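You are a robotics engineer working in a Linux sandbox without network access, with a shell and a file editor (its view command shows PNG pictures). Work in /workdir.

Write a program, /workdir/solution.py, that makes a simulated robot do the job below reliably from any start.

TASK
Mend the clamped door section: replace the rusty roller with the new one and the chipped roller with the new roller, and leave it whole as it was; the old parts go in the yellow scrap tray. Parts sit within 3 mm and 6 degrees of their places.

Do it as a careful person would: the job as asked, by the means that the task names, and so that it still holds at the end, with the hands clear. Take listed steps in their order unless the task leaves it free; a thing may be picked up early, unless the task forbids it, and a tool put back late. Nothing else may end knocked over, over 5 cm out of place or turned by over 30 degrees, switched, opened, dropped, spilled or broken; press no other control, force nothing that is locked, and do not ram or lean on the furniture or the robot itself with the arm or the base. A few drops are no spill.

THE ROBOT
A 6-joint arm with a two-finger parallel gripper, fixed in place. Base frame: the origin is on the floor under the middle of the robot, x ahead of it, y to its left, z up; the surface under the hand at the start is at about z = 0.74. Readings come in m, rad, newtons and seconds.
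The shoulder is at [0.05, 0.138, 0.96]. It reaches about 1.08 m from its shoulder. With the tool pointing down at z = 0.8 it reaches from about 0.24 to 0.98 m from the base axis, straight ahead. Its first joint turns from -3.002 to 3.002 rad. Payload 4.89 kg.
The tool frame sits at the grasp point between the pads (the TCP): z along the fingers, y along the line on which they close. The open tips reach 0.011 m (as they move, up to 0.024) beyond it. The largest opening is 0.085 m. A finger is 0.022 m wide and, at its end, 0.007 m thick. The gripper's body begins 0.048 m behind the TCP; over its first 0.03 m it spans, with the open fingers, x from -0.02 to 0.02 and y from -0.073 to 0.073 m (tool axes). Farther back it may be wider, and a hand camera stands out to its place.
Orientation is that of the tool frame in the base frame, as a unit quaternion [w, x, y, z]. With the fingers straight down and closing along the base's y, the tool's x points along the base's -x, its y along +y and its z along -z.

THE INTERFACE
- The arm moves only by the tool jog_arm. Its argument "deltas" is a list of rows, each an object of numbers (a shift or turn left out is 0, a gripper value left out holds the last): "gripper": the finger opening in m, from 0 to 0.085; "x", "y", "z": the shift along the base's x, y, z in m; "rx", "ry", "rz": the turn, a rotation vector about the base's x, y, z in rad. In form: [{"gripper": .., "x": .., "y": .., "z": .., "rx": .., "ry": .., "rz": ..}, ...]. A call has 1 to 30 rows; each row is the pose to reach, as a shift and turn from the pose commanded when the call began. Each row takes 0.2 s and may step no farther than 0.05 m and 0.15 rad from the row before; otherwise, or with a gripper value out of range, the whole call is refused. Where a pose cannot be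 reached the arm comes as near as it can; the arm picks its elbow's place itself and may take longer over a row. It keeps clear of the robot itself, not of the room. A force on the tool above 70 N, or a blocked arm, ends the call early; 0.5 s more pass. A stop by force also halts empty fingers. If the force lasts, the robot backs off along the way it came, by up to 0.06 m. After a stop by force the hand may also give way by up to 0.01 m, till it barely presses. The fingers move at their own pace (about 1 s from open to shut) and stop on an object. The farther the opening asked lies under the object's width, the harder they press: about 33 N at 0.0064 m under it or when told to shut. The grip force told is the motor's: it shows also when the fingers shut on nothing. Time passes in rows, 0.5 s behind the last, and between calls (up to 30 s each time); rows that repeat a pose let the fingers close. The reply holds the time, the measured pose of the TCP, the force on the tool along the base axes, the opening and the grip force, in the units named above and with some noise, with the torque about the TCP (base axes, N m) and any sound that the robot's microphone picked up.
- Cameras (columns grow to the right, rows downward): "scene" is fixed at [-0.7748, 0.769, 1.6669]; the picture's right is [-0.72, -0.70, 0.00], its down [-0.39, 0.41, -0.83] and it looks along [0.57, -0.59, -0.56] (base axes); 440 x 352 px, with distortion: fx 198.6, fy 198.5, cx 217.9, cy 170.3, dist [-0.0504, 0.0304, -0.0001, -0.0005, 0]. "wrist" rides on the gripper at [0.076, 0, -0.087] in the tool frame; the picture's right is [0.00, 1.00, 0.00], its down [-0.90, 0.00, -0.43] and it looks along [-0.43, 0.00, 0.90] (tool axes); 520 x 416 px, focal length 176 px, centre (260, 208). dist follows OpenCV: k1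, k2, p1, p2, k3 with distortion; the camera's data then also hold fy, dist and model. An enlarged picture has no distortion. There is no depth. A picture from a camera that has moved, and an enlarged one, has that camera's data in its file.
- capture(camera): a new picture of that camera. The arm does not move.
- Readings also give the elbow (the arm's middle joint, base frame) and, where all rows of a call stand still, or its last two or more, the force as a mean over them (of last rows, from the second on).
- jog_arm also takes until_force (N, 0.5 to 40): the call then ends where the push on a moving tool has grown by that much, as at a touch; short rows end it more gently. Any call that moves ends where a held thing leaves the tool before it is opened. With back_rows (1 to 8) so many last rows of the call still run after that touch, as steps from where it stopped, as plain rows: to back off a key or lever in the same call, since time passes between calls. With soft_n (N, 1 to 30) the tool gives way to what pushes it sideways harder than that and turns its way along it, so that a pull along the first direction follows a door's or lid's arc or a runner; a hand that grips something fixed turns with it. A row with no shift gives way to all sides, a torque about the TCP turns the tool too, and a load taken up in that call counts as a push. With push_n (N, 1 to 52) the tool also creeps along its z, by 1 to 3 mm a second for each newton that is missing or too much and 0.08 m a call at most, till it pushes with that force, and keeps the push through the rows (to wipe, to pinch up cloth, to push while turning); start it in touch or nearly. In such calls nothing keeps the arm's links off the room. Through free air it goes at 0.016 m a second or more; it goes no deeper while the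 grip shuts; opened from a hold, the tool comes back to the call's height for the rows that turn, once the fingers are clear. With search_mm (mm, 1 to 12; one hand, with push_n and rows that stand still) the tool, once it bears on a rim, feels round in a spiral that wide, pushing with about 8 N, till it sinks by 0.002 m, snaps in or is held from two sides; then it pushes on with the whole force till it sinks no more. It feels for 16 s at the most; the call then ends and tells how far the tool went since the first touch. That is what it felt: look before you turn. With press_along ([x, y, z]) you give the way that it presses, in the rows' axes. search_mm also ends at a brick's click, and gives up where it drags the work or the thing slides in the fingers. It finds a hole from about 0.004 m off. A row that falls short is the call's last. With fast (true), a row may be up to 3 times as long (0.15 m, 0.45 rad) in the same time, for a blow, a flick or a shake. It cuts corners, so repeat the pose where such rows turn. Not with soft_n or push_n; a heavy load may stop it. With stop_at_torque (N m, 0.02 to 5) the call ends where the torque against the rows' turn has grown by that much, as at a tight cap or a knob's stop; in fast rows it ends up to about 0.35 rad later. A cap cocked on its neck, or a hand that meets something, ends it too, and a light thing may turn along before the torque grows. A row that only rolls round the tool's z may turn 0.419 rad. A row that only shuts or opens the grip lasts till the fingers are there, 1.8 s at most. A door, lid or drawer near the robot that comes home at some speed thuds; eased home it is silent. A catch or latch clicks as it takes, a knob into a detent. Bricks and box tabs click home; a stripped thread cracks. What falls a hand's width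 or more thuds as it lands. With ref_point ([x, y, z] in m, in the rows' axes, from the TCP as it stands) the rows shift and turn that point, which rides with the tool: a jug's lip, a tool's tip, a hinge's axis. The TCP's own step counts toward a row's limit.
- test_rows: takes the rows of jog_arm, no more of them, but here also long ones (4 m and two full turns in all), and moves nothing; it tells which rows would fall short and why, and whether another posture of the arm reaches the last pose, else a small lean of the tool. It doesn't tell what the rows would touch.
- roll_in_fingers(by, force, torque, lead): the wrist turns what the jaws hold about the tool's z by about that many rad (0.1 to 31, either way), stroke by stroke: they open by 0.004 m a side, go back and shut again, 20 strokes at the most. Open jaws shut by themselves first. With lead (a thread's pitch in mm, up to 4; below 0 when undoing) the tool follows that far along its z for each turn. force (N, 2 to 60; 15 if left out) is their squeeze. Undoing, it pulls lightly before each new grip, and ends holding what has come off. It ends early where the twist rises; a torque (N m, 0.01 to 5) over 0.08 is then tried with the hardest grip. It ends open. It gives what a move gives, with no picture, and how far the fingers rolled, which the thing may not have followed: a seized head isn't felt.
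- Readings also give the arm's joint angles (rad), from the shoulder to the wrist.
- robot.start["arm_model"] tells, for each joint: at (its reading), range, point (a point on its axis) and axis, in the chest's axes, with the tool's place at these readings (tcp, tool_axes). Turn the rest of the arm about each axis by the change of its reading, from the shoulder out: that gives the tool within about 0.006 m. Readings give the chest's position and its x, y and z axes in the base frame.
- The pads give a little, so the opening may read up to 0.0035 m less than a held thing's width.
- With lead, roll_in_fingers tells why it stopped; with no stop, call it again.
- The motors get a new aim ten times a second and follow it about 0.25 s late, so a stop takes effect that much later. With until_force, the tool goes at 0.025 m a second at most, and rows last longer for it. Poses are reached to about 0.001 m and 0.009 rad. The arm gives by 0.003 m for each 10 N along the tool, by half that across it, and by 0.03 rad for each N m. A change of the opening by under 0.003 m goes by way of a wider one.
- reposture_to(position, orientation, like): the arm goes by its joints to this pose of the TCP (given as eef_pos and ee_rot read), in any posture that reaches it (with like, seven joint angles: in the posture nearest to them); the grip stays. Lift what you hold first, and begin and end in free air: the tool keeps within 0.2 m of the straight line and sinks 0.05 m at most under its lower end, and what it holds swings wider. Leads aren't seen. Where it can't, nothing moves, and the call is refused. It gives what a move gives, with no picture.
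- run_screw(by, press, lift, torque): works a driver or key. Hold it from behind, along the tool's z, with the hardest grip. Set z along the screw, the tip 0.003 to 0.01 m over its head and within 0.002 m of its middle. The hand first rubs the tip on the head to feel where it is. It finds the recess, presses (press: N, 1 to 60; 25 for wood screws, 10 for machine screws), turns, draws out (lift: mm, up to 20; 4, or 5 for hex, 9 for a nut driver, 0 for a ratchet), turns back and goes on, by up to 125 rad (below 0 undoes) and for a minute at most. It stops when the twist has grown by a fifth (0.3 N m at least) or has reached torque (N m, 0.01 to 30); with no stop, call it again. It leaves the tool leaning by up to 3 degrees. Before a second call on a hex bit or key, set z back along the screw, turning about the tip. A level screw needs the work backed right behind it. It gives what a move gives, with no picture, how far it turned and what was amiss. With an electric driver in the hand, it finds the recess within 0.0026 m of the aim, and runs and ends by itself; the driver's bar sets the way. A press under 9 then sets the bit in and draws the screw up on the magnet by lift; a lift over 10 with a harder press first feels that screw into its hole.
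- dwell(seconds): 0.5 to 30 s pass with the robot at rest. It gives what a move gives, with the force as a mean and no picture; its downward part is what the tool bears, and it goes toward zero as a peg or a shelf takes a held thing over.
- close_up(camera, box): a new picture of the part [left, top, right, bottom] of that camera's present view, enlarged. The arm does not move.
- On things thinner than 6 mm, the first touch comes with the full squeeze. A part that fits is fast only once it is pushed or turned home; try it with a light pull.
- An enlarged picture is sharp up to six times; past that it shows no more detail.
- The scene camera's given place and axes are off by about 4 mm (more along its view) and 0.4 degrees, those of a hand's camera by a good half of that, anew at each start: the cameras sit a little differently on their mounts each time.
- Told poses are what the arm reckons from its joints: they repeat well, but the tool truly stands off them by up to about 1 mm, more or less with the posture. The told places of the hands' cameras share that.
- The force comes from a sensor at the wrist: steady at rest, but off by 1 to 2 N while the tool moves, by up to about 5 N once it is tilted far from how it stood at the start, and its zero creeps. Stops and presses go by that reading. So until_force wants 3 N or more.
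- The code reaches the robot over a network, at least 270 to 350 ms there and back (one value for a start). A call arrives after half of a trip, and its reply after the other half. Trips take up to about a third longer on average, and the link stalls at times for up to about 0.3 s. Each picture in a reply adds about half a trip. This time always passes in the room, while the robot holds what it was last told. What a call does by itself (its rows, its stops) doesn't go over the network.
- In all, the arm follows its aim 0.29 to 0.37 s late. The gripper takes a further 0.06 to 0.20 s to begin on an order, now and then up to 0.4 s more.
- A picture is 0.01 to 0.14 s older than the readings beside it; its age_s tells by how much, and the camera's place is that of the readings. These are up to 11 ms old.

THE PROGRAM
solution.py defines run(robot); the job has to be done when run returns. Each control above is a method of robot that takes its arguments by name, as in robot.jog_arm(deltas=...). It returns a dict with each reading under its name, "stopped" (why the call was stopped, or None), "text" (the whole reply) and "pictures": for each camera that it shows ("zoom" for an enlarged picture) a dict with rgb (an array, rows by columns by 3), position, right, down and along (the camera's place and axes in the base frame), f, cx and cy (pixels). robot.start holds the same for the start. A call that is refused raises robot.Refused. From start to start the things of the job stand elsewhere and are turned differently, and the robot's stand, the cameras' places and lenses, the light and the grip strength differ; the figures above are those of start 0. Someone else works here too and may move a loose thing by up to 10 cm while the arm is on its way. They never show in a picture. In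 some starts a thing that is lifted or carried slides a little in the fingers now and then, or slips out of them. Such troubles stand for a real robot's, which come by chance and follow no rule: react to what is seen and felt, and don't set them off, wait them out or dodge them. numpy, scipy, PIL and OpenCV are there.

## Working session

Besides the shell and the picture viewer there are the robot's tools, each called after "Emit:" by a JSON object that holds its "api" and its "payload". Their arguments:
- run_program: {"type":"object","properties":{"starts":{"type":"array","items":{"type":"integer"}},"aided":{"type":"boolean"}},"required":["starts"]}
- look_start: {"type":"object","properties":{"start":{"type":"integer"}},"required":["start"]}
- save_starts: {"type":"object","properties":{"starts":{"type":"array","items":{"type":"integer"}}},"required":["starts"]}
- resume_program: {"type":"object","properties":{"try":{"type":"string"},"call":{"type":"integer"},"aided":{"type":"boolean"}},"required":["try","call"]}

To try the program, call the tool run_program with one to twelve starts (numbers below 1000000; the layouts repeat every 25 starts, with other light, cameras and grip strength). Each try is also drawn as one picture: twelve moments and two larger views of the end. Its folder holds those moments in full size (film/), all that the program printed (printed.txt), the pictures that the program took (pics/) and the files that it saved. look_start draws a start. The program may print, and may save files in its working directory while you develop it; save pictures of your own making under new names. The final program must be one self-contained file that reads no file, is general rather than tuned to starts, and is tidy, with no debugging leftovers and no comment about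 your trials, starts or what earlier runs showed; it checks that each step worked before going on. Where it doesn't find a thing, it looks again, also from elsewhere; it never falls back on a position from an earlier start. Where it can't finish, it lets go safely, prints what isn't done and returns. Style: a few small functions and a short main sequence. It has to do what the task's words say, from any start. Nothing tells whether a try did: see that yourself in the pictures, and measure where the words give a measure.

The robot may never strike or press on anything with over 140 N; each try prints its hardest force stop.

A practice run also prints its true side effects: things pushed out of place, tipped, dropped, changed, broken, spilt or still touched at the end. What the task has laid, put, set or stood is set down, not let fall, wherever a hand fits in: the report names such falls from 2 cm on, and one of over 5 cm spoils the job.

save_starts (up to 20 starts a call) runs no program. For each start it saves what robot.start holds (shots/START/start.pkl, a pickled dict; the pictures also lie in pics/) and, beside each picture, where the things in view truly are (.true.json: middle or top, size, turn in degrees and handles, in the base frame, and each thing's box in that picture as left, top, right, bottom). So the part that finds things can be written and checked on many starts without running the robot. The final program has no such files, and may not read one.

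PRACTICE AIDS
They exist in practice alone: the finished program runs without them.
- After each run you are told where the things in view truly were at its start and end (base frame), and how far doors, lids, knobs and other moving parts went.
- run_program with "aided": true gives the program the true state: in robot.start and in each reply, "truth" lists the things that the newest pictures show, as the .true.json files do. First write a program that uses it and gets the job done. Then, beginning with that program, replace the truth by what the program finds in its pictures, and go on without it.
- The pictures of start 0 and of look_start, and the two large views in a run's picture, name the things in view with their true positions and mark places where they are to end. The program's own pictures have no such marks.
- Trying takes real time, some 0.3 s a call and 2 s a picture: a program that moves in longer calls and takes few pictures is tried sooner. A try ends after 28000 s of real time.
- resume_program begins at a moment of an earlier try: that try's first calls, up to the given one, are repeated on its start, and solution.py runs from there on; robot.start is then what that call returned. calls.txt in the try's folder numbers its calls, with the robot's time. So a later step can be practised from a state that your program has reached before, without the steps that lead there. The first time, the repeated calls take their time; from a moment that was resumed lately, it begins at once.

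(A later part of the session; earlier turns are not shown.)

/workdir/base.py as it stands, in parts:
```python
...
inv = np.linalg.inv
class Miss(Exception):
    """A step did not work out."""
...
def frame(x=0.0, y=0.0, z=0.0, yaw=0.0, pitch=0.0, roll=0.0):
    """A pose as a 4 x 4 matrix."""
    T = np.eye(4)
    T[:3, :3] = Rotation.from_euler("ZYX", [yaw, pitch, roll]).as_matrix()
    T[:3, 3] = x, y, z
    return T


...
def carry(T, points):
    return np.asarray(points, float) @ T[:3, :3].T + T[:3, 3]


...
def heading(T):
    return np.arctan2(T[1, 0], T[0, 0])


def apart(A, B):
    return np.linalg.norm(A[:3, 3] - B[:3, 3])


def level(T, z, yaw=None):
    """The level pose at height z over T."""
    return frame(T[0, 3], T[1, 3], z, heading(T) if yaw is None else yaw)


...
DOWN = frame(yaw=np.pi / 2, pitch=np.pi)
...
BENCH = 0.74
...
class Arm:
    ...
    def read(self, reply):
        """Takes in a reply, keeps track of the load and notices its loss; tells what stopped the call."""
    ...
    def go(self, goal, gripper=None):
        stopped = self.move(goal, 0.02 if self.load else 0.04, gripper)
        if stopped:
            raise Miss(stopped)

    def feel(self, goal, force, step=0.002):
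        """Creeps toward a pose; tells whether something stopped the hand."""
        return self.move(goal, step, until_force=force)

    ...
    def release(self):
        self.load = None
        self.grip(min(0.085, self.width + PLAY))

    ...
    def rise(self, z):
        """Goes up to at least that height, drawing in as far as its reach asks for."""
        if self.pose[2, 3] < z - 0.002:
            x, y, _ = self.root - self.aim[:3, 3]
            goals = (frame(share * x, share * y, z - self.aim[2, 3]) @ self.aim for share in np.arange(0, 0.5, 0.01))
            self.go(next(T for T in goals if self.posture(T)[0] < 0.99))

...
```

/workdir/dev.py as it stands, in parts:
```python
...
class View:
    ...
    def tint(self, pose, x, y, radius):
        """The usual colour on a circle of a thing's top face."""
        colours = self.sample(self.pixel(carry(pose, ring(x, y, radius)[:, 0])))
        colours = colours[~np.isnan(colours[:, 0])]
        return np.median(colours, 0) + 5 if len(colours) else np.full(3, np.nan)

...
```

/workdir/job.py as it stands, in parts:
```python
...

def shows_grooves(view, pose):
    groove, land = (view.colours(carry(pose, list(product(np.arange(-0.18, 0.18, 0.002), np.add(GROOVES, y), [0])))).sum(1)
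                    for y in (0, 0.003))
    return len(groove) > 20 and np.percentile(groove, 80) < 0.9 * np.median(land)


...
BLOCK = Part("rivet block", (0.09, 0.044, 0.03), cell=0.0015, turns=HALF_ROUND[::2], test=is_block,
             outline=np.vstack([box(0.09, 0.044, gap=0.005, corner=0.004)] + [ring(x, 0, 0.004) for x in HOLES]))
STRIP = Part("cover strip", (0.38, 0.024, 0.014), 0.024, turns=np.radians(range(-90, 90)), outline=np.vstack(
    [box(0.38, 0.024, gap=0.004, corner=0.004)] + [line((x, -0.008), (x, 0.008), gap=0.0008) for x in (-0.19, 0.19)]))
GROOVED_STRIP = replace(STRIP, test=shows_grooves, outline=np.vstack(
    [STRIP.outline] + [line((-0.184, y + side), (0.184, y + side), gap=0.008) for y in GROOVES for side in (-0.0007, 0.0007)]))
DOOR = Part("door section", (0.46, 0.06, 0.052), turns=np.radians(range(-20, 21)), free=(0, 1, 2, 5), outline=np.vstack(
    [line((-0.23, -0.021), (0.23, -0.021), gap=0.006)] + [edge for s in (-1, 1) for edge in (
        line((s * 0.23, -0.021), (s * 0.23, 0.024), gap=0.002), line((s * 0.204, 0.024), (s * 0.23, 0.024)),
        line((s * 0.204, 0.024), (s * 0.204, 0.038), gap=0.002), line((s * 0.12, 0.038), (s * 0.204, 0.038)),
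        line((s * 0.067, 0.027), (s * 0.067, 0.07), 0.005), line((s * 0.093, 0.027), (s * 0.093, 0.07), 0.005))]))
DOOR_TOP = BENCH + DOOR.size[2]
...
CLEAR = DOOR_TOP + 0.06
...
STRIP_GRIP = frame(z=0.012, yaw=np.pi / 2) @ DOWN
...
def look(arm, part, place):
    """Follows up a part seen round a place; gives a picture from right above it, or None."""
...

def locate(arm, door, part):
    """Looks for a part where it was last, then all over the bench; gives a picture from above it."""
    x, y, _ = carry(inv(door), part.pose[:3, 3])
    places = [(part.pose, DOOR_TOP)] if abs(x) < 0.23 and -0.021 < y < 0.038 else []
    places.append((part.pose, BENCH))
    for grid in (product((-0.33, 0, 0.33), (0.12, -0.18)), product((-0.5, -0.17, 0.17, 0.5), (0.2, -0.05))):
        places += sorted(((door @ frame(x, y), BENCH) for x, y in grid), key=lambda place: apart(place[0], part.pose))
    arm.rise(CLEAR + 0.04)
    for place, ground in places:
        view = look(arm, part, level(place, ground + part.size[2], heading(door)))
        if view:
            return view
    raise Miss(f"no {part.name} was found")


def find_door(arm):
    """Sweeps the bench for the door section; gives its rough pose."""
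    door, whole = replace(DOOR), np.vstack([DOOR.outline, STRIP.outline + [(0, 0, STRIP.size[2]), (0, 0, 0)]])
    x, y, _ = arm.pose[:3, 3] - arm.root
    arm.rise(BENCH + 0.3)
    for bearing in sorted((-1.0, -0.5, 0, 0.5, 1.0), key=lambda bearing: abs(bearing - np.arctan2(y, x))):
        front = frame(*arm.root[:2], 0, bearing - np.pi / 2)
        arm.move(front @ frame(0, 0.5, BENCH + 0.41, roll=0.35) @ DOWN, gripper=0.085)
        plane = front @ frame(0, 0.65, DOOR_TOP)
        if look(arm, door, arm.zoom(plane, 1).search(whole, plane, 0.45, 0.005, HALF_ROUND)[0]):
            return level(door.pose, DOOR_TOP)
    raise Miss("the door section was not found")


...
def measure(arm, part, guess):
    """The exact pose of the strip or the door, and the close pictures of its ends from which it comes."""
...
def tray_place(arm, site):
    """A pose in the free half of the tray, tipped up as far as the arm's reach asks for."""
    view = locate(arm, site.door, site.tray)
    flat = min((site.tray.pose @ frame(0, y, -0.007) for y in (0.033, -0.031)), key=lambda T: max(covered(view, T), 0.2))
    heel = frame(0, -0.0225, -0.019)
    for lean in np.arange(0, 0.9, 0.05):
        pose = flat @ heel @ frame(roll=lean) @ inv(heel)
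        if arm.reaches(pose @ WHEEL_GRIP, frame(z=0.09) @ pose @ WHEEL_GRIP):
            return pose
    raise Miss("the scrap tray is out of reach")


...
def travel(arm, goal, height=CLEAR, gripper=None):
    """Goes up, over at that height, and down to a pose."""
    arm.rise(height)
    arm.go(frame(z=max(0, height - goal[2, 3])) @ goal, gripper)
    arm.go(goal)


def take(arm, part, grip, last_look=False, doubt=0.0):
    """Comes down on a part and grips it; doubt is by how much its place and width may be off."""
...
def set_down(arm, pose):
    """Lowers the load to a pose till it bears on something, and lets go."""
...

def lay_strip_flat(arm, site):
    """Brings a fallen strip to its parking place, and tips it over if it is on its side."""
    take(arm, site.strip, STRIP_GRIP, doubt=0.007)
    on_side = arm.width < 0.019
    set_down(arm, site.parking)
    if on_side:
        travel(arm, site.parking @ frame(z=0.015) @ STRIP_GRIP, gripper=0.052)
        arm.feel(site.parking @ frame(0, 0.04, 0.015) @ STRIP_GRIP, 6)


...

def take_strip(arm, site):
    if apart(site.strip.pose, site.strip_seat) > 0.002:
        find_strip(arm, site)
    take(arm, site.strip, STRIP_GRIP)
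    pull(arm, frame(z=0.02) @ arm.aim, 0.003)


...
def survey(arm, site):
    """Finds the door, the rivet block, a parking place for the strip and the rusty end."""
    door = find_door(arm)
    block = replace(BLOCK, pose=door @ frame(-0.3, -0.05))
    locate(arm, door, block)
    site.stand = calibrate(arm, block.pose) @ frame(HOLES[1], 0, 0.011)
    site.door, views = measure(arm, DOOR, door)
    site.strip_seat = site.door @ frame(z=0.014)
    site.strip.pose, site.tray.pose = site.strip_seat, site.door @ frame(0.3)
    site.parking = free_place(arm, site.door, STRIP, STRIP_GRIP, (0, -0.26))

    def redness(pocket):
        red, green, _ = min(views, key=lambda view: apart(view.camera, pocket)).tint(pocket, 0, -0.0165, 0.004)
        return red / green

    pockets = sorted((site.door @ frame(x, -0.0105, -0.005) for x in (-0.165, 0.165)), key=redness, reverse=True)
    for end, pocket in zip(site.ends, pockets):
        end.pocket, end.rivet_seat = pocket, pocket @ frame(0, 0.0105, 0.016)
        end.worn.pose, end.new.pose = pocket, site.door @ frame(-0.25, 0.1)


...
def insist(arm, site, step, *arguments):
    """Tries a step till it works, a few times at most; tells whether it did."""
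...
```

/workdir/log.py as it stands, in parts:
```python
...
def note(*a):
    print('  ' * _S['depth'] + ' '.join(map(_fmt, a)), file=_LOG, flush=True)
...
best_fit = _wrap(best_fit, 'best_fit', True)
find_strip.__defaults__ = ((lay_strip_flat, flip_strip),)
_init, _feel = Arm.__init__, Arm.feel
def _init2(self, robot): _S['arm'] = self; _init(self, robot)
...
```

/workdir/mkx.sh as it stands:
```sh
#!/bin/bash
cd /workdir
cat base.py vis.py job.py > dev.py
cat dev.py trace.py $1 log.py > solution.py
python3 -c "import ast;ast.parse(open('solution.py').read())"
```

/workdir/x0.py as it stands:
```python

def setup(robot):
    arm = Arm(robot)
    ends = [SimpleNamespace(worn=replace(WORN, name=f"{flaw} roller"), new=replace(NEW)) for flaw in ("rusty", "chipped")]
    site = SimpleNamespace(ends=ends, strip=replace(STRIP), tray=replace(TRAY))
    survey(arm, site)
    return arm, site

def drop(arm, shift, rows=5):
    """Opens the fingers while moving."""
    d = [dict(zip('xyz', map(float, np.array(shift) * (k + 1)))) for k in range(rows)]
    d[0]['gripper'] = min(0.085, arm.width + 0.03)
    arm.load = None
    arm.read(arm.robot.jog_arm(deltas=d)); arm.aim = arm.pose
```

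```bash
cd /workdir && python3 - <<'E'
def rep(a,b):
    global s
    assert s.count(a)==1,(s.count(a),a)
    s=s.replace(a,b)
s=open('job.py').read()
rep('''def shows_grooves(view, pose):''','''def is_strip(view, pose):
    """An even grey band that stops at both ends."""
    before, left, middle, right, after = (view.tint(pose, x, 0, 0.005).mean() for x in (-0.215, -0.14, 0, 0.14, 0.215))
    steps = abs(np.log([left / middle, right / middle, left / before, right / after]))
    return middle > 0.5 * np.median(view.rgb) and steps[:2].max() < 0.3 and steps[2:].min() > 0.15


def shows_grooves(view, pose):''')
rep('0.024, turns=np.radians(range(-90, 90)), outline','0.024, turns=np.radians(range(-90, 90)), test=is_strip, outline')
a=s.index('def locate('); b=s.index('def find_door(')
s=s[:a]+'''def locate(arm, site, part):
    """Looks for a part where it was last, on the door, then all over the bench; gives a picture from above it."""
    x = carry(inv(site.door), part.pose[:3, 3])[0]
    places = [(part.pose, BENCH), (site.door @ frame(np.clip(x, -0.15, 0.15)), DOOR_TOP)]
    for grid in (product((-0.33, 0, 0.33), (0.12, -0.18)), product((-0.5, -0.17, 0.17, 0.5), (0.2, -0.05))):
        places += sorted(((site.door @ frame(x, y), BENCH) for x, y in grid), key=lambda place: apart(place[0], part.pose))
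    arm.rise(CLEAR + 0.04)
    for place, ground in places:
        view = look(arm, part, level(place, ground + part.size[2], heading(site.door)))
        if view:
            return view
    raise Miss(f"no {part.name} was found")


'''+s[b:]
s=s.replace("locate(arm, site.door, ","locate(arm, site, ")
rep('''    door = find_door(arm)
    block = replace(BLOCK, pose=door @ frame(-0.3, -0.05))
    locate(arm, door, block)
''','''    site.door = find_door(arm)
    block = replace(BLOCK, pose=site.door @ frame(-0.3, -0.05))
    locate(arm, site, block)
''')
rep("measure(arm, DOOR, door)","measure(arm, DOOR, site.door)")
a=s.index('def lay_strip_flat('); b=s.index('def take_strip(')
s=s[:a]+'''def relocate_strip(arm, site):
    locate(arm, site, site.strip)


def lay_strip_flat(arm, site):
    """Brings a fallen strip to its parking place, and tips it over if it is on its side."""
    take(arm, site.strip, STRIP_GRIP, doubt=0.007)
    on_side = arm.width < 0.019
    set_down(arm, site.parking)
    if on_side:
        travel(arm, site.parking @ frame(z=0.015) @ STRIP_GRIP, gripper=0.052)
        arm.feel(site.parking @ frame(0, 0.04, 0.015) @ STRIP_GRIP, 6)
        relocate_strip(arm, site)


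def flip_strip(arm, site):
    """Hangs the strip from one end, lays it down on its other face as it pivots between the pads, and swaps its ends back."""
    def by_end(x, z, lean):
        return frame(x, 0, z, pitch=lean) @ frame(z=0.012) @ STRIP_GRIP

    take(arm, site.strip, by_end(-0.165, -0.005, -0.7), doubt=0.007)
    arm.rise(BENCH + 0.42)
    for lean in np.linspace(-0.7, 1.05, 8):
        arm.go(site.parking @ by_end(-0.185, 0.39, lean))
    for slope in np.linspace(0.2, 1.5, 11):
        x, z = 0.36 * np.sin(slope) + 0.04 * slope - 0.25, 0.36 * np.cos(slope) - 0.014
        arm.go(site.parking @ by_end(x, z, min(1.05, 2 * np.cos(slope))))
    arm.feel(frame(z=-0.03) @ arm.aim, 5)
    arm.release()
    site.strip.pose = site.parking
    take(arm, site.strip, STRIP_GRIP, doubt=0.007)
    set_down(arm, site.parking @ frame(yaw=np.pi))
    site.strip.pose = site.parking


def find_strip(arm, site):
    """Measures the loose strip; one that is not in its place with the grooves up is sought and put right."""
    for remedy in (relocate_strip, lay_strip_flat, flip_strip, None):
        try:
            site.strip.pose, _ = measure(arm, GROOVED_STRIP, site.strip.pose)
            return
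        except Miss:
            if remedy is None:
                raise
            remedy(arm, site)


'''+s[b:]
open('job.py','w').write(s)
s=open('log.py').read()
s=s.replace("find_strip.__defaults__ = ((lay_strip_flat, flip_strip),)\n","")
open('log.py','w').write(s)
s=open('x0.py').read()
s=s[:s.index('def drop(')]+'''def drop(arm, shift, rows=5, lead=3):
    """Opens the fingers while moving: they are open after about `lead` rows."""
    d = [dict(zip('xyz', map(float, np.array(shift) * (k + 1)))) for k in range(rows)]
    d[max(0, lead - 2)]['gripper'] = min(0.085, arm.width + 0.03)
    part, arm.load = arm.load, None
    arm.read(arm.robot.jog_arm(deltas=d)); arm.aim = arm.pose
    part.pose = arm.pose @ arm.hold

def state(arm, D, name):
    T = arm.robot.capture(camera='scene')['truth'] + arm.robot.capture(camera='wrist')['truth']
    return sorted({(t['tilt'], tuple(np.round(carry(inv(D), t['centre']), 3).tolist()), round(t['yaw'] - np.degrees(heading(D)))) for t in T if t['name'] == name})

'''
open('x0.py','w').write(s)
E
cat x0.py > x2.py; cat >> x2.py <<'E'
def run(robot):
    arm, site = setup(robot); D = site.door
    rng = np.random.default_rng(int(abs(D[0, 3] * 1e5)))
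    for y in np.array((0.0, -0.012, -0.024, -0.036, -0.05, -0.1)) - rng.uniform(0, 0.008):
        take_strip(arm, site)
        v = -0.02 if rng.random() < 0.6 else 0.02
        travel(arm, level(D @ frame(0, y - 2.3 * v), CLEAR) @ frame(yaw=np.pi / 2) @ DOWN)
        note('== drop', y)
        drop(arm, v * D[:3, 1], 5)
        print(round(y, 3), v, state(arm, D, 'cover strip'))
        if not insist(arm, site, park_strip): break
    insist(arm, site, refit_strip)
E
./mkx.sh x2.py
```

```text
(no output)
```

Emit:
{"api": "run_program", "payload": {"starts": [142,138], "aided": true}}

```text
start 142: the program ran to its end; ended at 2261 s after 1036 calls; force stops 0; side effects: none; picture: runs/023_start142/film.png
truly, at the start (base frame, m): new roller middle [0.425, 0.759, 0.749], turned 87.0 degrees; new roller middle [0.306, 0.842, 0.749], turned 162.0 degrees; cover strip middle [0.534, 0.506, 0.799], turned -45.0 degrees; rusty roller middle [0.41, 0.615, 0.777], turned -45.0 degrees; chipped roller middle [0.643, 0.381, 0.777], turned -45.0 degrees; yellow scrap tray top [0.804, 0.285, 0.744], turned -45.0 degrees; side plate middle [0.086, 0.87, 0.751], turned -45.0 degrees; plate rest middle [0.086, 0.87, 0.745], turned -45.0 degrees; end block middle [0.22, 0.849, 0.752], turned -42.0 degrees; rusty roller wheel middle [0.4, 0.605, 0.777], turned to 0.0 degrees (shut 0.0, open 360.0)
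truly, at the end (base frame, m): new roller middle [0.425, 0.759, 0.749], turned 87.0 degrees; new roller middle [0.306, 0.842, 0.749], turned 162.0 degrees; push rivet middle [0.417, 0.622, 0.784], turned -45.0 degrees; cover strip middle [0.373, 0.342, 0.752], turned -45.0 degrees; rusty roller middle [0.41, 0.615, 0.777], turned -45.0 degrees; chipped roller middle [0.643, 0.381, 0.777], turned -45.0 degrees; yellow scrap tray top [0.804, 0.285, 0.744], turned -45.0 degrees; chipped roller wheel middle [0.633, 0.372, 0.777], turned to 0.0 degrees (shut 0.0, open 360.0); yellow scrap tray middle [0.804, 0.285, 0.755], turned -45.0 degrees; rusty roller wheel middle [0.4, 0.605, 0.777], turned to 0.0 degrees (shut 0.0, open 360.0)
truly, parts that move: rusty roller wheel turns from 0 (shut) to 360 (open) degrees: 0 at the start, 0 to 0 on the way, 0 at the end; chipped roller wheel turns from 0 (shut) to 360 (open) degrees: 0 at the start, 0 to 0 on the way, 0 at the end; new roller wheel turns from 0 (shut) to 360 (open) degrees: 0 at the start, 0 to 0 on the way, 0 at the end; new roller wheel turns from 0 (shut) to 360 (open) degrees: 0 at the start, 0 to 0 on the way, 0 at the end; new roller wheel turns from 0 (shut) to 360 (open) degrees: 0 at the start, 0 to 0 on the way, 0 at the end
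-0.006 -0.02 [(14, (-0.001, 0.02, 0.01), 0)]
-0.018 0.02 [(90, (-0.002, -0.069, -0.04), -1)]
Miss: the cover strip does not lie as it should
Miss: the cover strip does not lie as it should
Miss: the cover strip does not lie as it should
Miss: the cover strip does not lie as it should
Miss: the cover strip does not lie as it should
Miss: the cover strip does not lie as it should
Miss: the cover strip does not lie as it should
Miss: the cover strip does not lie as it should
Miss: the cover strip does not lie as it should
Miss: the cover strip does not lie as it should
Miss: the cover strip does not lie as it should
Miss: the cover strip does not lie as it should

start 138: the program ran to its end; ended at 2121 s after 994 calls; force stops 0; side effects: none; picture: runs/023_start138/film.png
truly, at the start (base frame, m): new roller middle [0.438, 0.792, 0.749], turned -75.0 degrees; new roller middle [0.379, 0.466, 0.749], turned -32.0 degrees; cover strip middle [0.604, 0.435, 0.799], turned -45.0 degrees; chipped roller middle [0.714, 0.311, 0.777], turned -45.0 degrees; yellow scrap tray top [0.881, 0.251, 0.744], turned -43.0 degrees
truly, at the end (base frame, m): new roller middle [0.438, 0.792, 0.749], turned -75.0 degrees; new roller middle [0.38, 0.465, 0.749], turned -40.0 degrees; push rivet middle [0.488, 0.552, 0.786], turned -59.0 degrees; cover strip middle [0.437, 0.277, 0.752], turned -45.0 degrees; rusty roller middle [0.48, 0.544, 0.777], turned -45.0 degrees; chipped roller middle [0.714, 0.311, 0.777], turned -45.0 degrees; yellow scrap tray top [0.881, 0.251, 0.744], turned -43.0 degrees; chipped roller wheel middle [0.704, 0.302, 0.777], turned to -0.4 degrees (shut 0.0, open 360.0); yellow scrap tray middle [0.881, 0.251, 0.755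], turned -43.0 degrees; new roller wheel middle [0.371, 0.454, 0.749], turned to 1.6 degrees (shut 0.0, open 360.0); rusty roller wheel middle [0.471, 0.535, 0.777], turned to 0.0 degrees (shut 0.0, open 360.0)
truly, parts that move: chipped roller wheel turns from 0 (shut) to 360 (open) degrees: 0 at the start, -0.4 to 0 on the way, -0.4 at the end; new roller wheel turns from 0 (shut) to 360 (open) degrees: 0 at the start, -1.2 to 1.6 on the way, 1.6 at the end; rusty roller wheel turns from 0 (shut) to 360 (open) degrees: 0 at the start, 0 to 0 on the way, 0 at the end; new roller wheel turns from 0 (shut) to 360 (open) degrees: 0 at the start, 0 to 0 on the way, 0 at the end; new roller wheel turns from 0 (shut) to 360 (open) degrees: 0 at the start, 0 to 0 on the way, 0 at the end
-0.003 -0.02 [(14, (0.001, 0.02, 0.01), 0)]
-0.015 -0.02 [(0, (0.001, 0.001, 0.008), 0)]
-0.027 0.02 [(90, (0.001, -0.069, -0.04), 0)]
Miss: the cover strip does not lie as it should
Miss: the cover strip does not lie as it should
Miss: the cover strip does not lie as it should
Miss: the cover strip does not lie as it should
Miss: the cover strip does not lie as it should
Miss: the cover strip does not lie as it should
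Miss: the fingers met something on their way to the cover strip
Miss: the cover strip does not lie as it should
Miss: the cover strip does not lie as it should
Miss: the fingers met something on their way to the cover strip
Miss: the cover strip does not lie as it should
Miss: the cover strip does not lie as it should
```

```bash
cd /workdir && awk '/== drop/{c++} c==2' runs/023_start142/log.txt | grep -v best_fit | cut -c1-160 | head -75
```

```text
== drop -0.0183
#87 t187 jog 5 (-0.0002 0.0360 0.8522 y89.9) lean0 F(-0.1 -0.1 -0.2) w0.0541  
#88 pic23
#89 pic24
> park_strip
  > take_strip
    > measure cover strip (-0.0008 0.0360 0.8389 y-0.1)
      #90 t189 jog 2 (-0.0000 0.0359 0.8920 y89.9) lean0 F(0.1 -0.3 -0.7) w0.0541  
      #91 t193 jog 14 (0.1798 0.0356 0.9383 y-0.2) lean0 F(-0.4 -0.0 0.0) w0.0541  
      #92 pic25
      #93 t197 jog 11 (-0.1809 0.0354 0.9390 y-0.2) lean0 F(-0.1 -0.1 -0.1) w0.0541  
      #94 pic26
      < fit [(-0.0009 0.0236 0.8389 y0.0) 0.4019]
    ! measure Miss('the cover strip does not lie as it should')
    > locate cover strip(-0.0008 0.0360 0.8389 y-0.1)
      #95 t200 jog 7 (-0.0004 0.0362 1.0405 y-0.2) lean0 F(-0.4 0.1 -0.6) w0.0541  
      #96 pic27
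      #97 t203 jog 4 (-0.0063 -0.0689 1.0405 y0.3) lean0 F(0.1 0.3 -0.4) w0.0541  
      #98 pic28
    < locate cover strip(0.0016 -0.0677 0.7540 y-0.5)
    > measure cover strip (0.0016 -0.0677 0.7540 y-0.5)
      #99 t207 jog 8 (-0.1786 -0.0663 0.8537 y-0.1) lean0 F(-0.0 0.3 0.1) w0.0541  
      #100 pic29 rusty r(-0.1647 -0.0095 0.7770 y0.0)t0
      #101 t211 jog 11 (0.1818 -0.0689 0.8542 y-0.6) lean0 F(0.1 0.2 -0.4) w0.0541  
      #102 pic30 chipped(0.1655 -0.0101 0.7770 y0.0)t0
      < fit [(-0.0023 -0.0664 0.7540 y-1.7) 0.4868]
    ! measure Miss('the cover strip does not lie as it should')
    > lay_strip_flat
      > take cover strip(0.0016 -0.0677 0.7540 y-0.5) rel[0.    0.    0.012]lean0
        #103 t215 jog 14 (0.0009 -0.0676 0.8519 y89.5) lean0 F(0.3 -0.3 -0.3) w0.0520  
        #104 t217 jog 3 (0.0020 -0.0681 0.8002 y89.5) lean0 F(-0.3 -0.1 0.1) w0.0520  
        #105 t221 jog 13 until_force=6 (0.0020 -0.0680 0.7696 y89.4) lean0 F(0.0 -0.7 1.1) w0.0520 stopped in row 13: the force on the tool changed 
        #106 t223 jog 3 (0.0020 -0.0679 0.7695 y89.4) lean0 F(-0.2 -0.1 0.3) w0.0143  
      > set_down (0.0000 -0.2300 0.7540 y0.0)
        #107 t225 jog 6 (0.0015 -0.0679 0.8519 y89.4) lean0 F(-0.4 0.2 -0.7) w0.0143  
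        #108 t228 jog 10 (0.0005 -0.2296 0.8514 y89.9) lean0 F(-0.1 -0.3 -1.1) w0.0143  
        #109 t230 jog 4 (0.0000 -0.2304 0.7947 y89.9) lean0 F(-0.4 0.1 -0.7) w0.0143  
        #110 pic31 cover s(-0.0034 -0.2301 0.7770 y0.0)t90
        HELD cover strip [-0.0031  0.0004  0.0048] tilt 90 want 0
        #111 t235 jog 22 until_force=3 (0.0005 -0.2292 0.7696 y89.9) lean0 F(-0.2 -0.4 0.2) w0.0143 stopped in row 19: the force on the tool changed 
        #112 t237 jog 3 (0.0005 -0.2292 0.7697 y89.9) lean0 F(-0.2 -0.1 0.1) w0.0289  
        #113 t239 jog 4 (0.0007 -0.2297 0.8521 y89.9) lean0 F(-0.1 0.1 -0.6) w0.0289  
      #114 t240 jog 2 (-0.0005 -0.2303 0.8520 y90.3) lean0 F(-0.3 0.4 -0.6) w0.0528  
      #115 t242 jog 3 (0.0000 -0.2306 0.7808 y90.3) lean0 F(-0.4 -0.1 -0.1) w0.0528  
      #116 t247 jog 22 until_force=6 (-0.0001 -0.1907 0.7814 y89.9) lean0 F(-0.1 -0.4 -0.3) w0.0528  
      > locate cover strip(0.0001 -0.2292 0.7541 y-0.1)
        #117 t249 jog 4 (0.0000 -0.1901 0.8922 y89.9) lean0 F(0.1 0.6 -0.8) w0.0528  
        #118 t253 jog 14 (0.0003 -0.2293 1.0399 y0.0) lean0 F(-0.4 -0.0 -0.5) w0.0528  
        #119 pic32
      < locate cover strip(-0.0086 -0.2030 0.7540 y-0.0)
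    > measure cover strip (-0.0086 -0.2030 0.7540 y-0.0)
      #120 t257 jog 8 (0.1716 -0.2033 0.8535 y0.0) lean0 F(-0.6 -0.1 0.0) w0.0528  
      #121 pic33
      #122 t260 jog 12 (-0.1887 -0.2034 0.8538 y0.0) lean0 F(-0.1 -0.1 -0.1) w0.0528  
      #123 pic34
      < fit [(-0.0039 -0.2104 0.7540 y-0.1) 0.6316]
    ! measure Miss('the cover strip does not lie as it should')
    > flip_strip
      > take cover strip(-0.0086 -0.2030 0.7540 y-0.0) rel[-0.1805  0.      0.0134]lean40
        #124 t266 jog 17 (-0.1895 -0.2026 0.8524 y89.8) lean40 F(0.1 0.3 1.4) w0.0528  
        #125 t267 jog 3 (-0.1891 -0.2028 0.8027 y89.8) lean40 F(0.3 0.3 1.0) w0.0528  
        #126 t271 jog 13 until_force=6 (-0.1890 -0.2029 0.7674 y89.8) lean40 F(-0.1 0.4 1.3) w0.0528  
        #127 t273 jog 3 (-0.1890 -0.2029 0.7676 y89.8) lean40 F(-0.0 0.3 1.6) w0.0143  
      #128 t278 jog 21 (-0.1887 -0.2027 1.1600 y89.9) lean40 F(0.4 0.5 0.0) w0.0143  
      #129 t280 jog 3 (-0.2001 -0.2295 1.1623 y89.9) lean40 F(0.2 0.5 0.2) w0.0143  
      #130 t282 jog 5 (-0.1953 -0.2296 1.1660 y90.0) lean26 F(-0.1 0.4 0.0) w0.0143  
      #131 t284 jog 5 (-0.1900 -0.2299 1.1670 y90.0) lean12 F(-0.1 -0.3 -0.2) w0.0143  
      #132 t286 jog 5 (-0.1839 -0.2301 1.1679 y90.1) lean3 F(-0.4 -0.1 -1.0) w0.0143  
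      #133 t288 jog 5 (-0.1775 -0.2301 1.1672 y90.1) lean17 F(-0.5 -0.1 -1.3) w0.0143  
      #134 t290 jog 5 (-0.1731 -0.2300 1.1650 y90.2) lean32 F(-0.2 0.2 -1.7) w0.0143  
      #135 t292 jog 5 (-0.1675 -0.2301 1.1607 y89.7) lean46 F(-0.1 0.6 -1.7) w0.0143  
      #136 t294 jog 6 (-0.1638 -0.2298 1.1563 y90.1) lean60 F(0.2 0.8 -2.3) w0.0143  
      #137 t296 jog 4 (-0.1489 -0.2300 1.1070 y90.0) lean61 F(1.0 0.6 8.2) w0.0143  
      #138 t298 jog 4 (-0.0990 -0.2295 1.0944 y90.0) lean61 F(1.0 0.6 5.5) w0.0143  
      #139 t299 jog 4 (-0.0501 -0.2302 1.0748 y89.8) lean61 F(1.6 1.3 4.8) w0.0143  
```

```bash
cd /workdir && cat mk.sh mkx.sh && wc -l base.py vis.py job.py && cat base.py
```

```text
#!/bin/bash
cd /workdir
cat base.py vis.py job.py > dev.py
if [ "$1" = final ]; then cp dev.py solution.py; else cat dev.py trace.py log.py > solution.py; fi
python3 -c "import ast;ast.parse(open('solution.py').read())"; wc -l dev.py
#!/bin/bash
cd /workdir
cat base.py vis.py job.py > dev.py
cat dev.py trace.py $1 log.py > solution.py
python3 -c "import ast;ast.parse(open('solution.py').read())"
  218 base.py
  110 vis.py
  580 job.py
  908 total
"""Mends the clamped door section: both worn rollers out, two new ones in."""
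from dataclasses import dataclass, replace
from itertools import product
from types import SimpleNamespace

import cv2
import numpy as np
from scipy import ndimage
from scipy.optimize import least_squares
from scipy.spatial.transform import Rotation

inv = np.linalg.inv


class Miss(Exception):
    """A step did not work out."""


# ---------------------------------------------------------------- geometry

def frame(x=0.0, y=0.0, z=0.0, yaw=0.0, pitch=0.0, roll=0.0):
    """A pose as a 4 x 4 matrix."""
    T = np.eye(4)
    T[:3, :3] = Rotation.from_euler("ZYX", [yaw, pitch, roll]).as_matrix()
    T[:3, 3] = x, y, z
    return T


def nudge(step):
    """A pose from a shift and a rotation vector."""
    T = frame(*step[:3])
    T[:3, :3] = Rotation.from_rotvec(step[3:6]).as_matrix()
    return T


def carry(T, points):
    return np.asarray(points, float) @ T[:3, :3].T + T[:3, 3]


def rotvec(T):
    return Rotation.from_matrix(T[:3, :3]).as_rotvec()


def heading(T):
    return np.arctan2(T[1, 0], T[0, 0])


def apart(A, B):
    return np.linalg.norm(A[:3, 3] - B[:3, 3])


def level(T, z, yaw=None):
    """The level pose at height z over T."""
    return frame(T[0, 3], T[1, 3], z, heading(T) if yaw is None else yaw)


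def camera_pose(picture):
    T = frame(*picture["position"])
    T[:3, :3] = np.transpose([picture["right"], picture["down"], picture["along"]])
    return T


def line(a, b, z=0.0, gap=0.003):
    """Points along an edge, each as place and tangent."""
    a, b = np.array([*a, z]), np.array([*b, z])
    length = np.linalg.norm(b - a)
    count = max(2, round(length / gap))
    return np.array([[a + (b - a) * (k + 0.5) / count, (b - a) / length] for k in range(count)])


def box(width, depth, z=0.0, gap=0.003, corner=0.002):
    x, y, c = width / 2, depth / 2, corner
    return np.vstack([line((c - x, s * y), (x - c, s * y), z, gap) for s in (-1, 1)]
                     + [line((s * x, c - y), (s * x, y - c), z, gap) for s in (-1, 1)])


def ring(x, y, radius, z=0.0, count=24):
    turns = np.linspace(0, 2 * np.pi, count, endpoint=False)
    return np.array([[(x + radius * np.cos(t), y + radius * np.sin(t), z), (-np.sin(t), np.cos(t), 0)] for t in turns])


def cloud(x, y, z, gap=0.004):
    """Points that fill a box given by its three ranges."""
    return np.array(list(product(*(np.linspace(a, b, int(abs(b - a) / gap) + 2) for a, b in (x, y, z)))))


# Fingers down and closing along a thing's x, the camera on its -y side.
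DOWN = frame(yaw=np.pi / 2, pitch=np.pi)
DOWNWARD = np.array([0.0, 0.0, -1.0])
BENCH = 0.74
# How much wider than a part the fingers open round it.
PLAY = 0.014


# ---------------------------------------------------------------- arm

class Arm:
    """The robot's controls in terms of poses. `load` is the part in the fingers, `hold` its pose in the tool frame."""

    def __init__(self, robot):
        self.robot, self.load, self.hold, self.snapped = robot, None, None, False
        self.read(robot.start)
        self.aim = self.pose
        joint = np.array(robot.start["arm_model"]["point"]) + robot.start["chest position"]
        axis = np.array(robot.start["arm_model"]["axis"][1])
        flat = joint - np.outer((joint - joint[0]) @ axis, axis)
        self.root, self.offset = joint[0], (joint[5] - joint[0]) @ axis
        self.span = np.linalg.norm(flat[3] - flat[1]) + np.linalg.norm(flat[4] - flat[3])
        self.wrist = np.linalg.norm((joint[6] - joint[5]) @ np.cross(axis, self.pose[:3, 2]))
        self.hand = (self.pose[:3, 3] - joint[5]) @ self.pose[:3, 2]
        self.lens = robot.start["pictures"]["wrist"]
        self.mount = inv(self.pose) @ camera_pose(self.lens)
        self.correction = np.eye(4)

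    def read(self, reply):
        """Takes in a reply, keeps track of the load and notices its loss; tells what stopped the call."""
        self.pose = frame(*reply["eef_pos"])
        self.pose[:3, :3] = Rotation.from_quat(np.roll(reply["ee_rot"], -1)).as_matrix()
        self.width = reply["gripper_width"]
        self.snapped |= "snap" in reply.get("text", "")
        if self.load:
            self.load.pose = self.pose @ self.hold
            if self.width < 0.004 or "left the tool" in reply["text"]:
                name, self.load, self.aim = self.load.name, None, self.pose
                raise Miss(f"the {name} slipped out of the fingers")
        return reply.get("stopped")

    def posture(self, T):
        """How far the arm is stretched (1 is straight) and the last joint's angle at a tool pose."""
        w = T[:3, 3] - self.hand * T[:3, 2] - self.root
        swing = np.arctan2(w[1], w[0]) - np.arcsin(min(1, self.offset / np.hypot(w[0], w[1])))
        axis = np.array([-np.sin(swing), np.cos(swing), 0])
        out = np.cross(T[:3, 2], axis)
        out /= np.linalg.norm(out)
        stretch = np.linalg.norm(w - self.offset * axis - self.wrist * out) / self.span
        return stretch, np.arctan2(out @ T[:3, 1], -out @ T[:3, 0])

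    def reaches(self, *poses):
        return all(0.3 < stretch < 0.988 and abs(roll) < 2.98 for stretch, roll in map(self.posture, poses))

    def move(self, goal, step=0.04, gripper=None, **options):
        """Goes straight to a pose, rolling the hand the way round that the last joint allows; tells what stopped it."""
        start = self.aim
        roll = self.posture(goal)[1] - self.posture(start)[1]
        shift = goal[:3, 3] - start[:3, 3]
        swing = rotvec(goal @ frame(yaw=-roll) @ inv(start))
        count = int(max(np.linalg.norm(shift) / step, (abs(roll) + np.linalg.norm(swing)) / 0.13)) + 1
        path = [nudge([0, 0, 0, *swing * s]) @ start @ frame(yaw=roll * s) for s in np.arange(1, count + 1) / count]
        for k, T in enumerate(path):
            T[:3, 3] = start[:3, 3] + shift * (k + 1) / count
        path.append(path[-1])
        for leg in (path[k:k + 22] for k in range(0, len(path), 22)):
            rows = [dict(zip(("x", "y", "z", "rx", "ry", "rz"), map(float, [*(T - self.aim)[:3, 3], *rotvec(T @ inv(self.aim))])))
                    for T in leg]
            if gripper is not None:
                rows[0]["gripper"] = gripper
            stopped = self.read(self.robot.jog_arm(deltas=rows, **options))
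            self.aim = leg[-1]
            if stopped or apart(self.aim, self.pose) > 0.01:
                self.aim = self.pose
                return stopped or "the arm fell short"
        # Rows count from the commanded pose, which is not told: the readings pull its estimate along.
        if apart(self.aim, self.pose) < 0.002:
            lag = inv(self.aim) @ self.pose
            self.aim = self.aim @ nudge(0.35 * np.r_[lag[:3, 3], rotvec(lag)])

    def go(self, goal, gripper=None):
        stopped = self.move(goal, 0.02 if self.load else 0.04, gripper)
        if stopped:
            raise Miss(stopped)

    def feel(self, goal, force, step=0.002):
        """Creeps toward a pose; tells whether something stopped the hand."""
        return self.move(goal, step, until_force=force)

    def grip(self, opening):
        self.read(self.robot.jog_arm(deltas=[{"gripper": opening}, {}, {}]))

    def release(self):
        self.load = None
        self.grip(min(0.085, self.width + PLAY))

    def push_in(self, seat, along, force, slack):
        """Pushes the load along a way into its seat, spiralling on the rim if need be; tells whether it got there."""
        def seated():
            return (seat - self.load.pose)[:3, 3] @ along < slack

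        self.snapped = False
        self.feel(frame(*0.008 * along) @ seat @ inv(self.hold), force)
        if not seated():
            self.read(self.robot.jog_arm(deltas=[{}] * 3, push_n=max(8, force), search_mm=5, press_along=along.tolist()))
            self.aim = self.pose
        return seated()

    def rise(self, z):
        """Goes up to at least that height, drawing in as far as its reach asks for."""
        if self.pose[2, 3] < z - 0.002:
            x, y, _ = self.root - self.aim[:3, 3]
            goals = (frame(share * x, share * y, z - self.aim[2, 3]) @ self.aim for share in np.arange(0, 0.5, 0.01))
            self.go(next(T for T in goals if self.posture(T)[0] < 0.99))

    def hover(self, place, height):
        """Points the hand at a place from that high above it, leaning back as far as its reach asks for."""
        for lean in np.arange(0, 1.0, 0.1):
            T = place @ frame(roll=lean) @ frame(z=height / np.cos(lean)) @ DOWN
            if self.reaches(T):
                return self.go(T)

    def zoom(self, place, radius):
        """An enlarged picture of what lies round a place."""
        x, y, z = carry(inv(self.pose @ self.mount), place[:3, 3])
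        rows, columns = self.lens["rgb"].shape[:2]
        half = np.clip(self.lens["f"] * radius / z, rows / 12, rows / 2) * np.array([columns / rows, 1])
        middle = np.array([self.lens["cx"], self.lens["cy"]]) + self.lens["f"] * np.array([x, y]) / z
        middle = np.clip(middle, half, [columns, rows] - half)
        window = np.round([*middle - half, *middle + half]).astype(int).tolist()
        return View(self.robot.close_up(camera="wrist", box=window)["pictures"]["zoom"], self.correction)
```

```bash
cd /workdir && cat vis.py
```

```text
# ---------------------------------------------------------------- pictures

class View:
    """A picture with the camera's pose."""

    def __init__(self, picture, correction):
        self.picture, self.rgb = picture, picture["rgb"].astype(np.float32)
        self.f, self.middle = picture["f"], np.array([picture["cx"], picture["cy"]]) - 0.5
        self.camera = camera_pose(picture) @ correction

    def pixel(self, points):
        p = carry(inv(self.camera), points)
        return self.middle + self.f * p[..., :2] / np.maximum(p[..., 2:], 1e-3)

    def sample(self, pixels):
        """The colours at these pixels; NaN outside the picture."""
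        grid = pixels.astype(np.float32).reshape(-1, pixels.shape[-2], 2)
        colours = cv2.remap(self.rgb, grid, None, cv2.INTER_LINEAR, borderValue=(np.nan,) * 3)
        return colours.reshape(*pixels.shape[:-1], 3)

    def beside_hand(self, points):
        """The colours at these points; NaN from the fingertips on, where the hand may hide them."""
        pixels = self.pixel(points)
        pixels[pixels[..., 1] > self.middle[1] + 0.09 * self.f] = -9
        return self.sample(pixels)

    def colours(self, points):
        """The colours at those of the points that are in plain view."""
        colours = self.beside_hand(points)
        return colours[~np.isnan(colours[:, 0])]

    def tint(self, pose, x, y, radius):
        """The usual colour on a circle of a thing's top face."""
        colours = self.sample(self.pixel(carry(pose, ring(x, y, radius)[:, 0])))
        colours = colours[~np.isnan(colours[:, 0])]
        return np.median(colours, 0) + 5 if len(colours) else np.full(3, np.nan)

    def plan(self, plane, radius, cell):
        """The picture down to the fingertips as seen from straight above on a plane, rows along its y."""
        ticks = np.arange(-round(radius / cell), round(radius / cell) + 1) * cell
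        x, y = np.meshgrid(ticks, ticks)
        return self.beside_hand(carry(plane, np.dstack([x, y, 0 * x]))), ticks

    def search(self, outline, plane, radius, cell, turns, count=1, spacing=0.01):
        """The poses on a plane at which an outline best meets the picture's edges."""
        half = int(np.linalg.norm(outline[:, 0], axis=1).max() / cell) + 1
        image, ticks = self.plan(plane, radius + half * cell, cell)
        image, ticks = np.log(image + 20), ticks[half:]
        gx, gy = (np.nan_to_num(cv2.Sobel(image, -1, *d) / 8) for d in ((1, 0), (0, 1)))
        field = ((gx + 1j * gy) ** 2).sum(2) / ((gx ** 2 + gy ** 2).sum(2) + 0.001)
        field = cv2.GaussianBlur(np.dstack([field.real, field.imag]).astype(np.float32), (0, 0), 0.7)
        scores = []
        for turn in turns:
            place, tangent = (carry(frame(yaw=turn), outline[:, k]) for k in (0, 1))
            across = -(tangent[:, 0] + 1j * tangent[:, 1]) ** 2 / len(outline)
            template = np.zeros((2 * half + 1, 2 * half + 1, 2), np.float32)
            column, row = (np.round(place[:, :2] / cell).astype(int) + half).T
            np.add.at(template, (row, column), np.c_[across.real, across.imag])
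            scores.append(cv2.matchTemplate(field, template, cv2.TM_CCORR))
        best, which = np.max(scores, 0), np.argmax(scores, 0)
        rows, columns = np.nonzero(best == ndimage.maximum_filter(best, int(spacing / cell)))
        order = np.argsort(-best[rows, columns])[:count]
        return [plane @ frame(ticks[c], ticks[r], 0, turns[which[r, c]]) for r, c in zip(rows[order], columns[order])]

    def edges(self, outline, pose, reach):
        """For each point of an outline: the nearest clear edge across it, the way across, how clear it is,
        and whether the picture shows it."""
        points = carry(pose, outline[:, 0])
        at = self.pixel(points)
        along = self.pixel(carry(pose, outline[:, 0] + 1e-4 * outline[:, 1])) - at
        along /= np.linalg.norm(along, axis=1, keepdims=True)
        across = along[:, ::-1] * (1, -1)
        reach = max(1.5, reach * self.f / np.linalg.norm(points - self.camera[:3, 3], axis=1).min())
        steps = np.arange(-int(2 * reach) - 6, int(2 * reach) + 7) / 2
        lines = at[:, None] + steps[:, None] * across[:, None]
        profile = np.log(np.mean([self.sample(lines + k * along[:, None]) for k in (-1, 0, 1)], 0) + 20)
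        slope = np.nan_to_num(np.linalg.norm(ndimage.gaussian_filter1d(profile, 1.6, 1, 1), axis=2)) * 2
        peak = (slope >= np.roll(slope, 1, 1)) & (slope > np.roll(slope, -1, 1)) & (abs(steps) <= reach)
        merit = peak * slope / (slope + 0.03) * np.exp(-(steps / reach) ** 2)
        k = np.clip(merit.argmax(1), 1, len(steps) - 2)
        a, b, c = (slope[np.arange(len(k)), k + d] for d in (-1, 0, 1))
        offset = steps[k] + np.clip((a - c) / (a - 2 * b + c - 1e-9), -1, 1) / 4
        clear = (merit.max(1) > 0) * b ** 2 / (b ** 2 + 0.015 ** 2)
        return at + offset[:, None] * across, across, clear, ~np.isnan(profile).any((1, 2))


def fit(views, outline, pose, reach=0.004, free=(0, 1, 5)):
    """Draws an outline onto the edges in the views; gives its pose and the share of it that was found."""
    def moved(x):
        step = np.zeros(6)
        step[list(free)] = x
        return pose @ nudge(step)

    def misses(x):
        points = carry(moved(x), outline[:, 0])
        return ((np.vstack([view.pixel(points) for view in views]) - at) * across).sum(1)

    for reach in np.geomspace(reach, 0.0008, 4):
        at, across, clear, shown = map(np.concatenate, zip(*(view.edges(outline, pose, reach) for view in views)))
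        x = least_squares(lambda x: np.r_[misses(x) * clear, 20 * x], np.zeros(len(free)), loss="cauchy",
                          f_scale=reach * 600, x_scale=1e-3).x
        share = np.sum(clear * shown * (abs(misses(x)) < 1.5)) / max(shown.sum(), 0.4 * len(outline))
        pose = moved(x)
    return pose, share


def best_fit(view, outline, guesses, *options):
    return max((fit([view], outline, guess, *options) for guess in guesses), key=lambda found: found[1])
```

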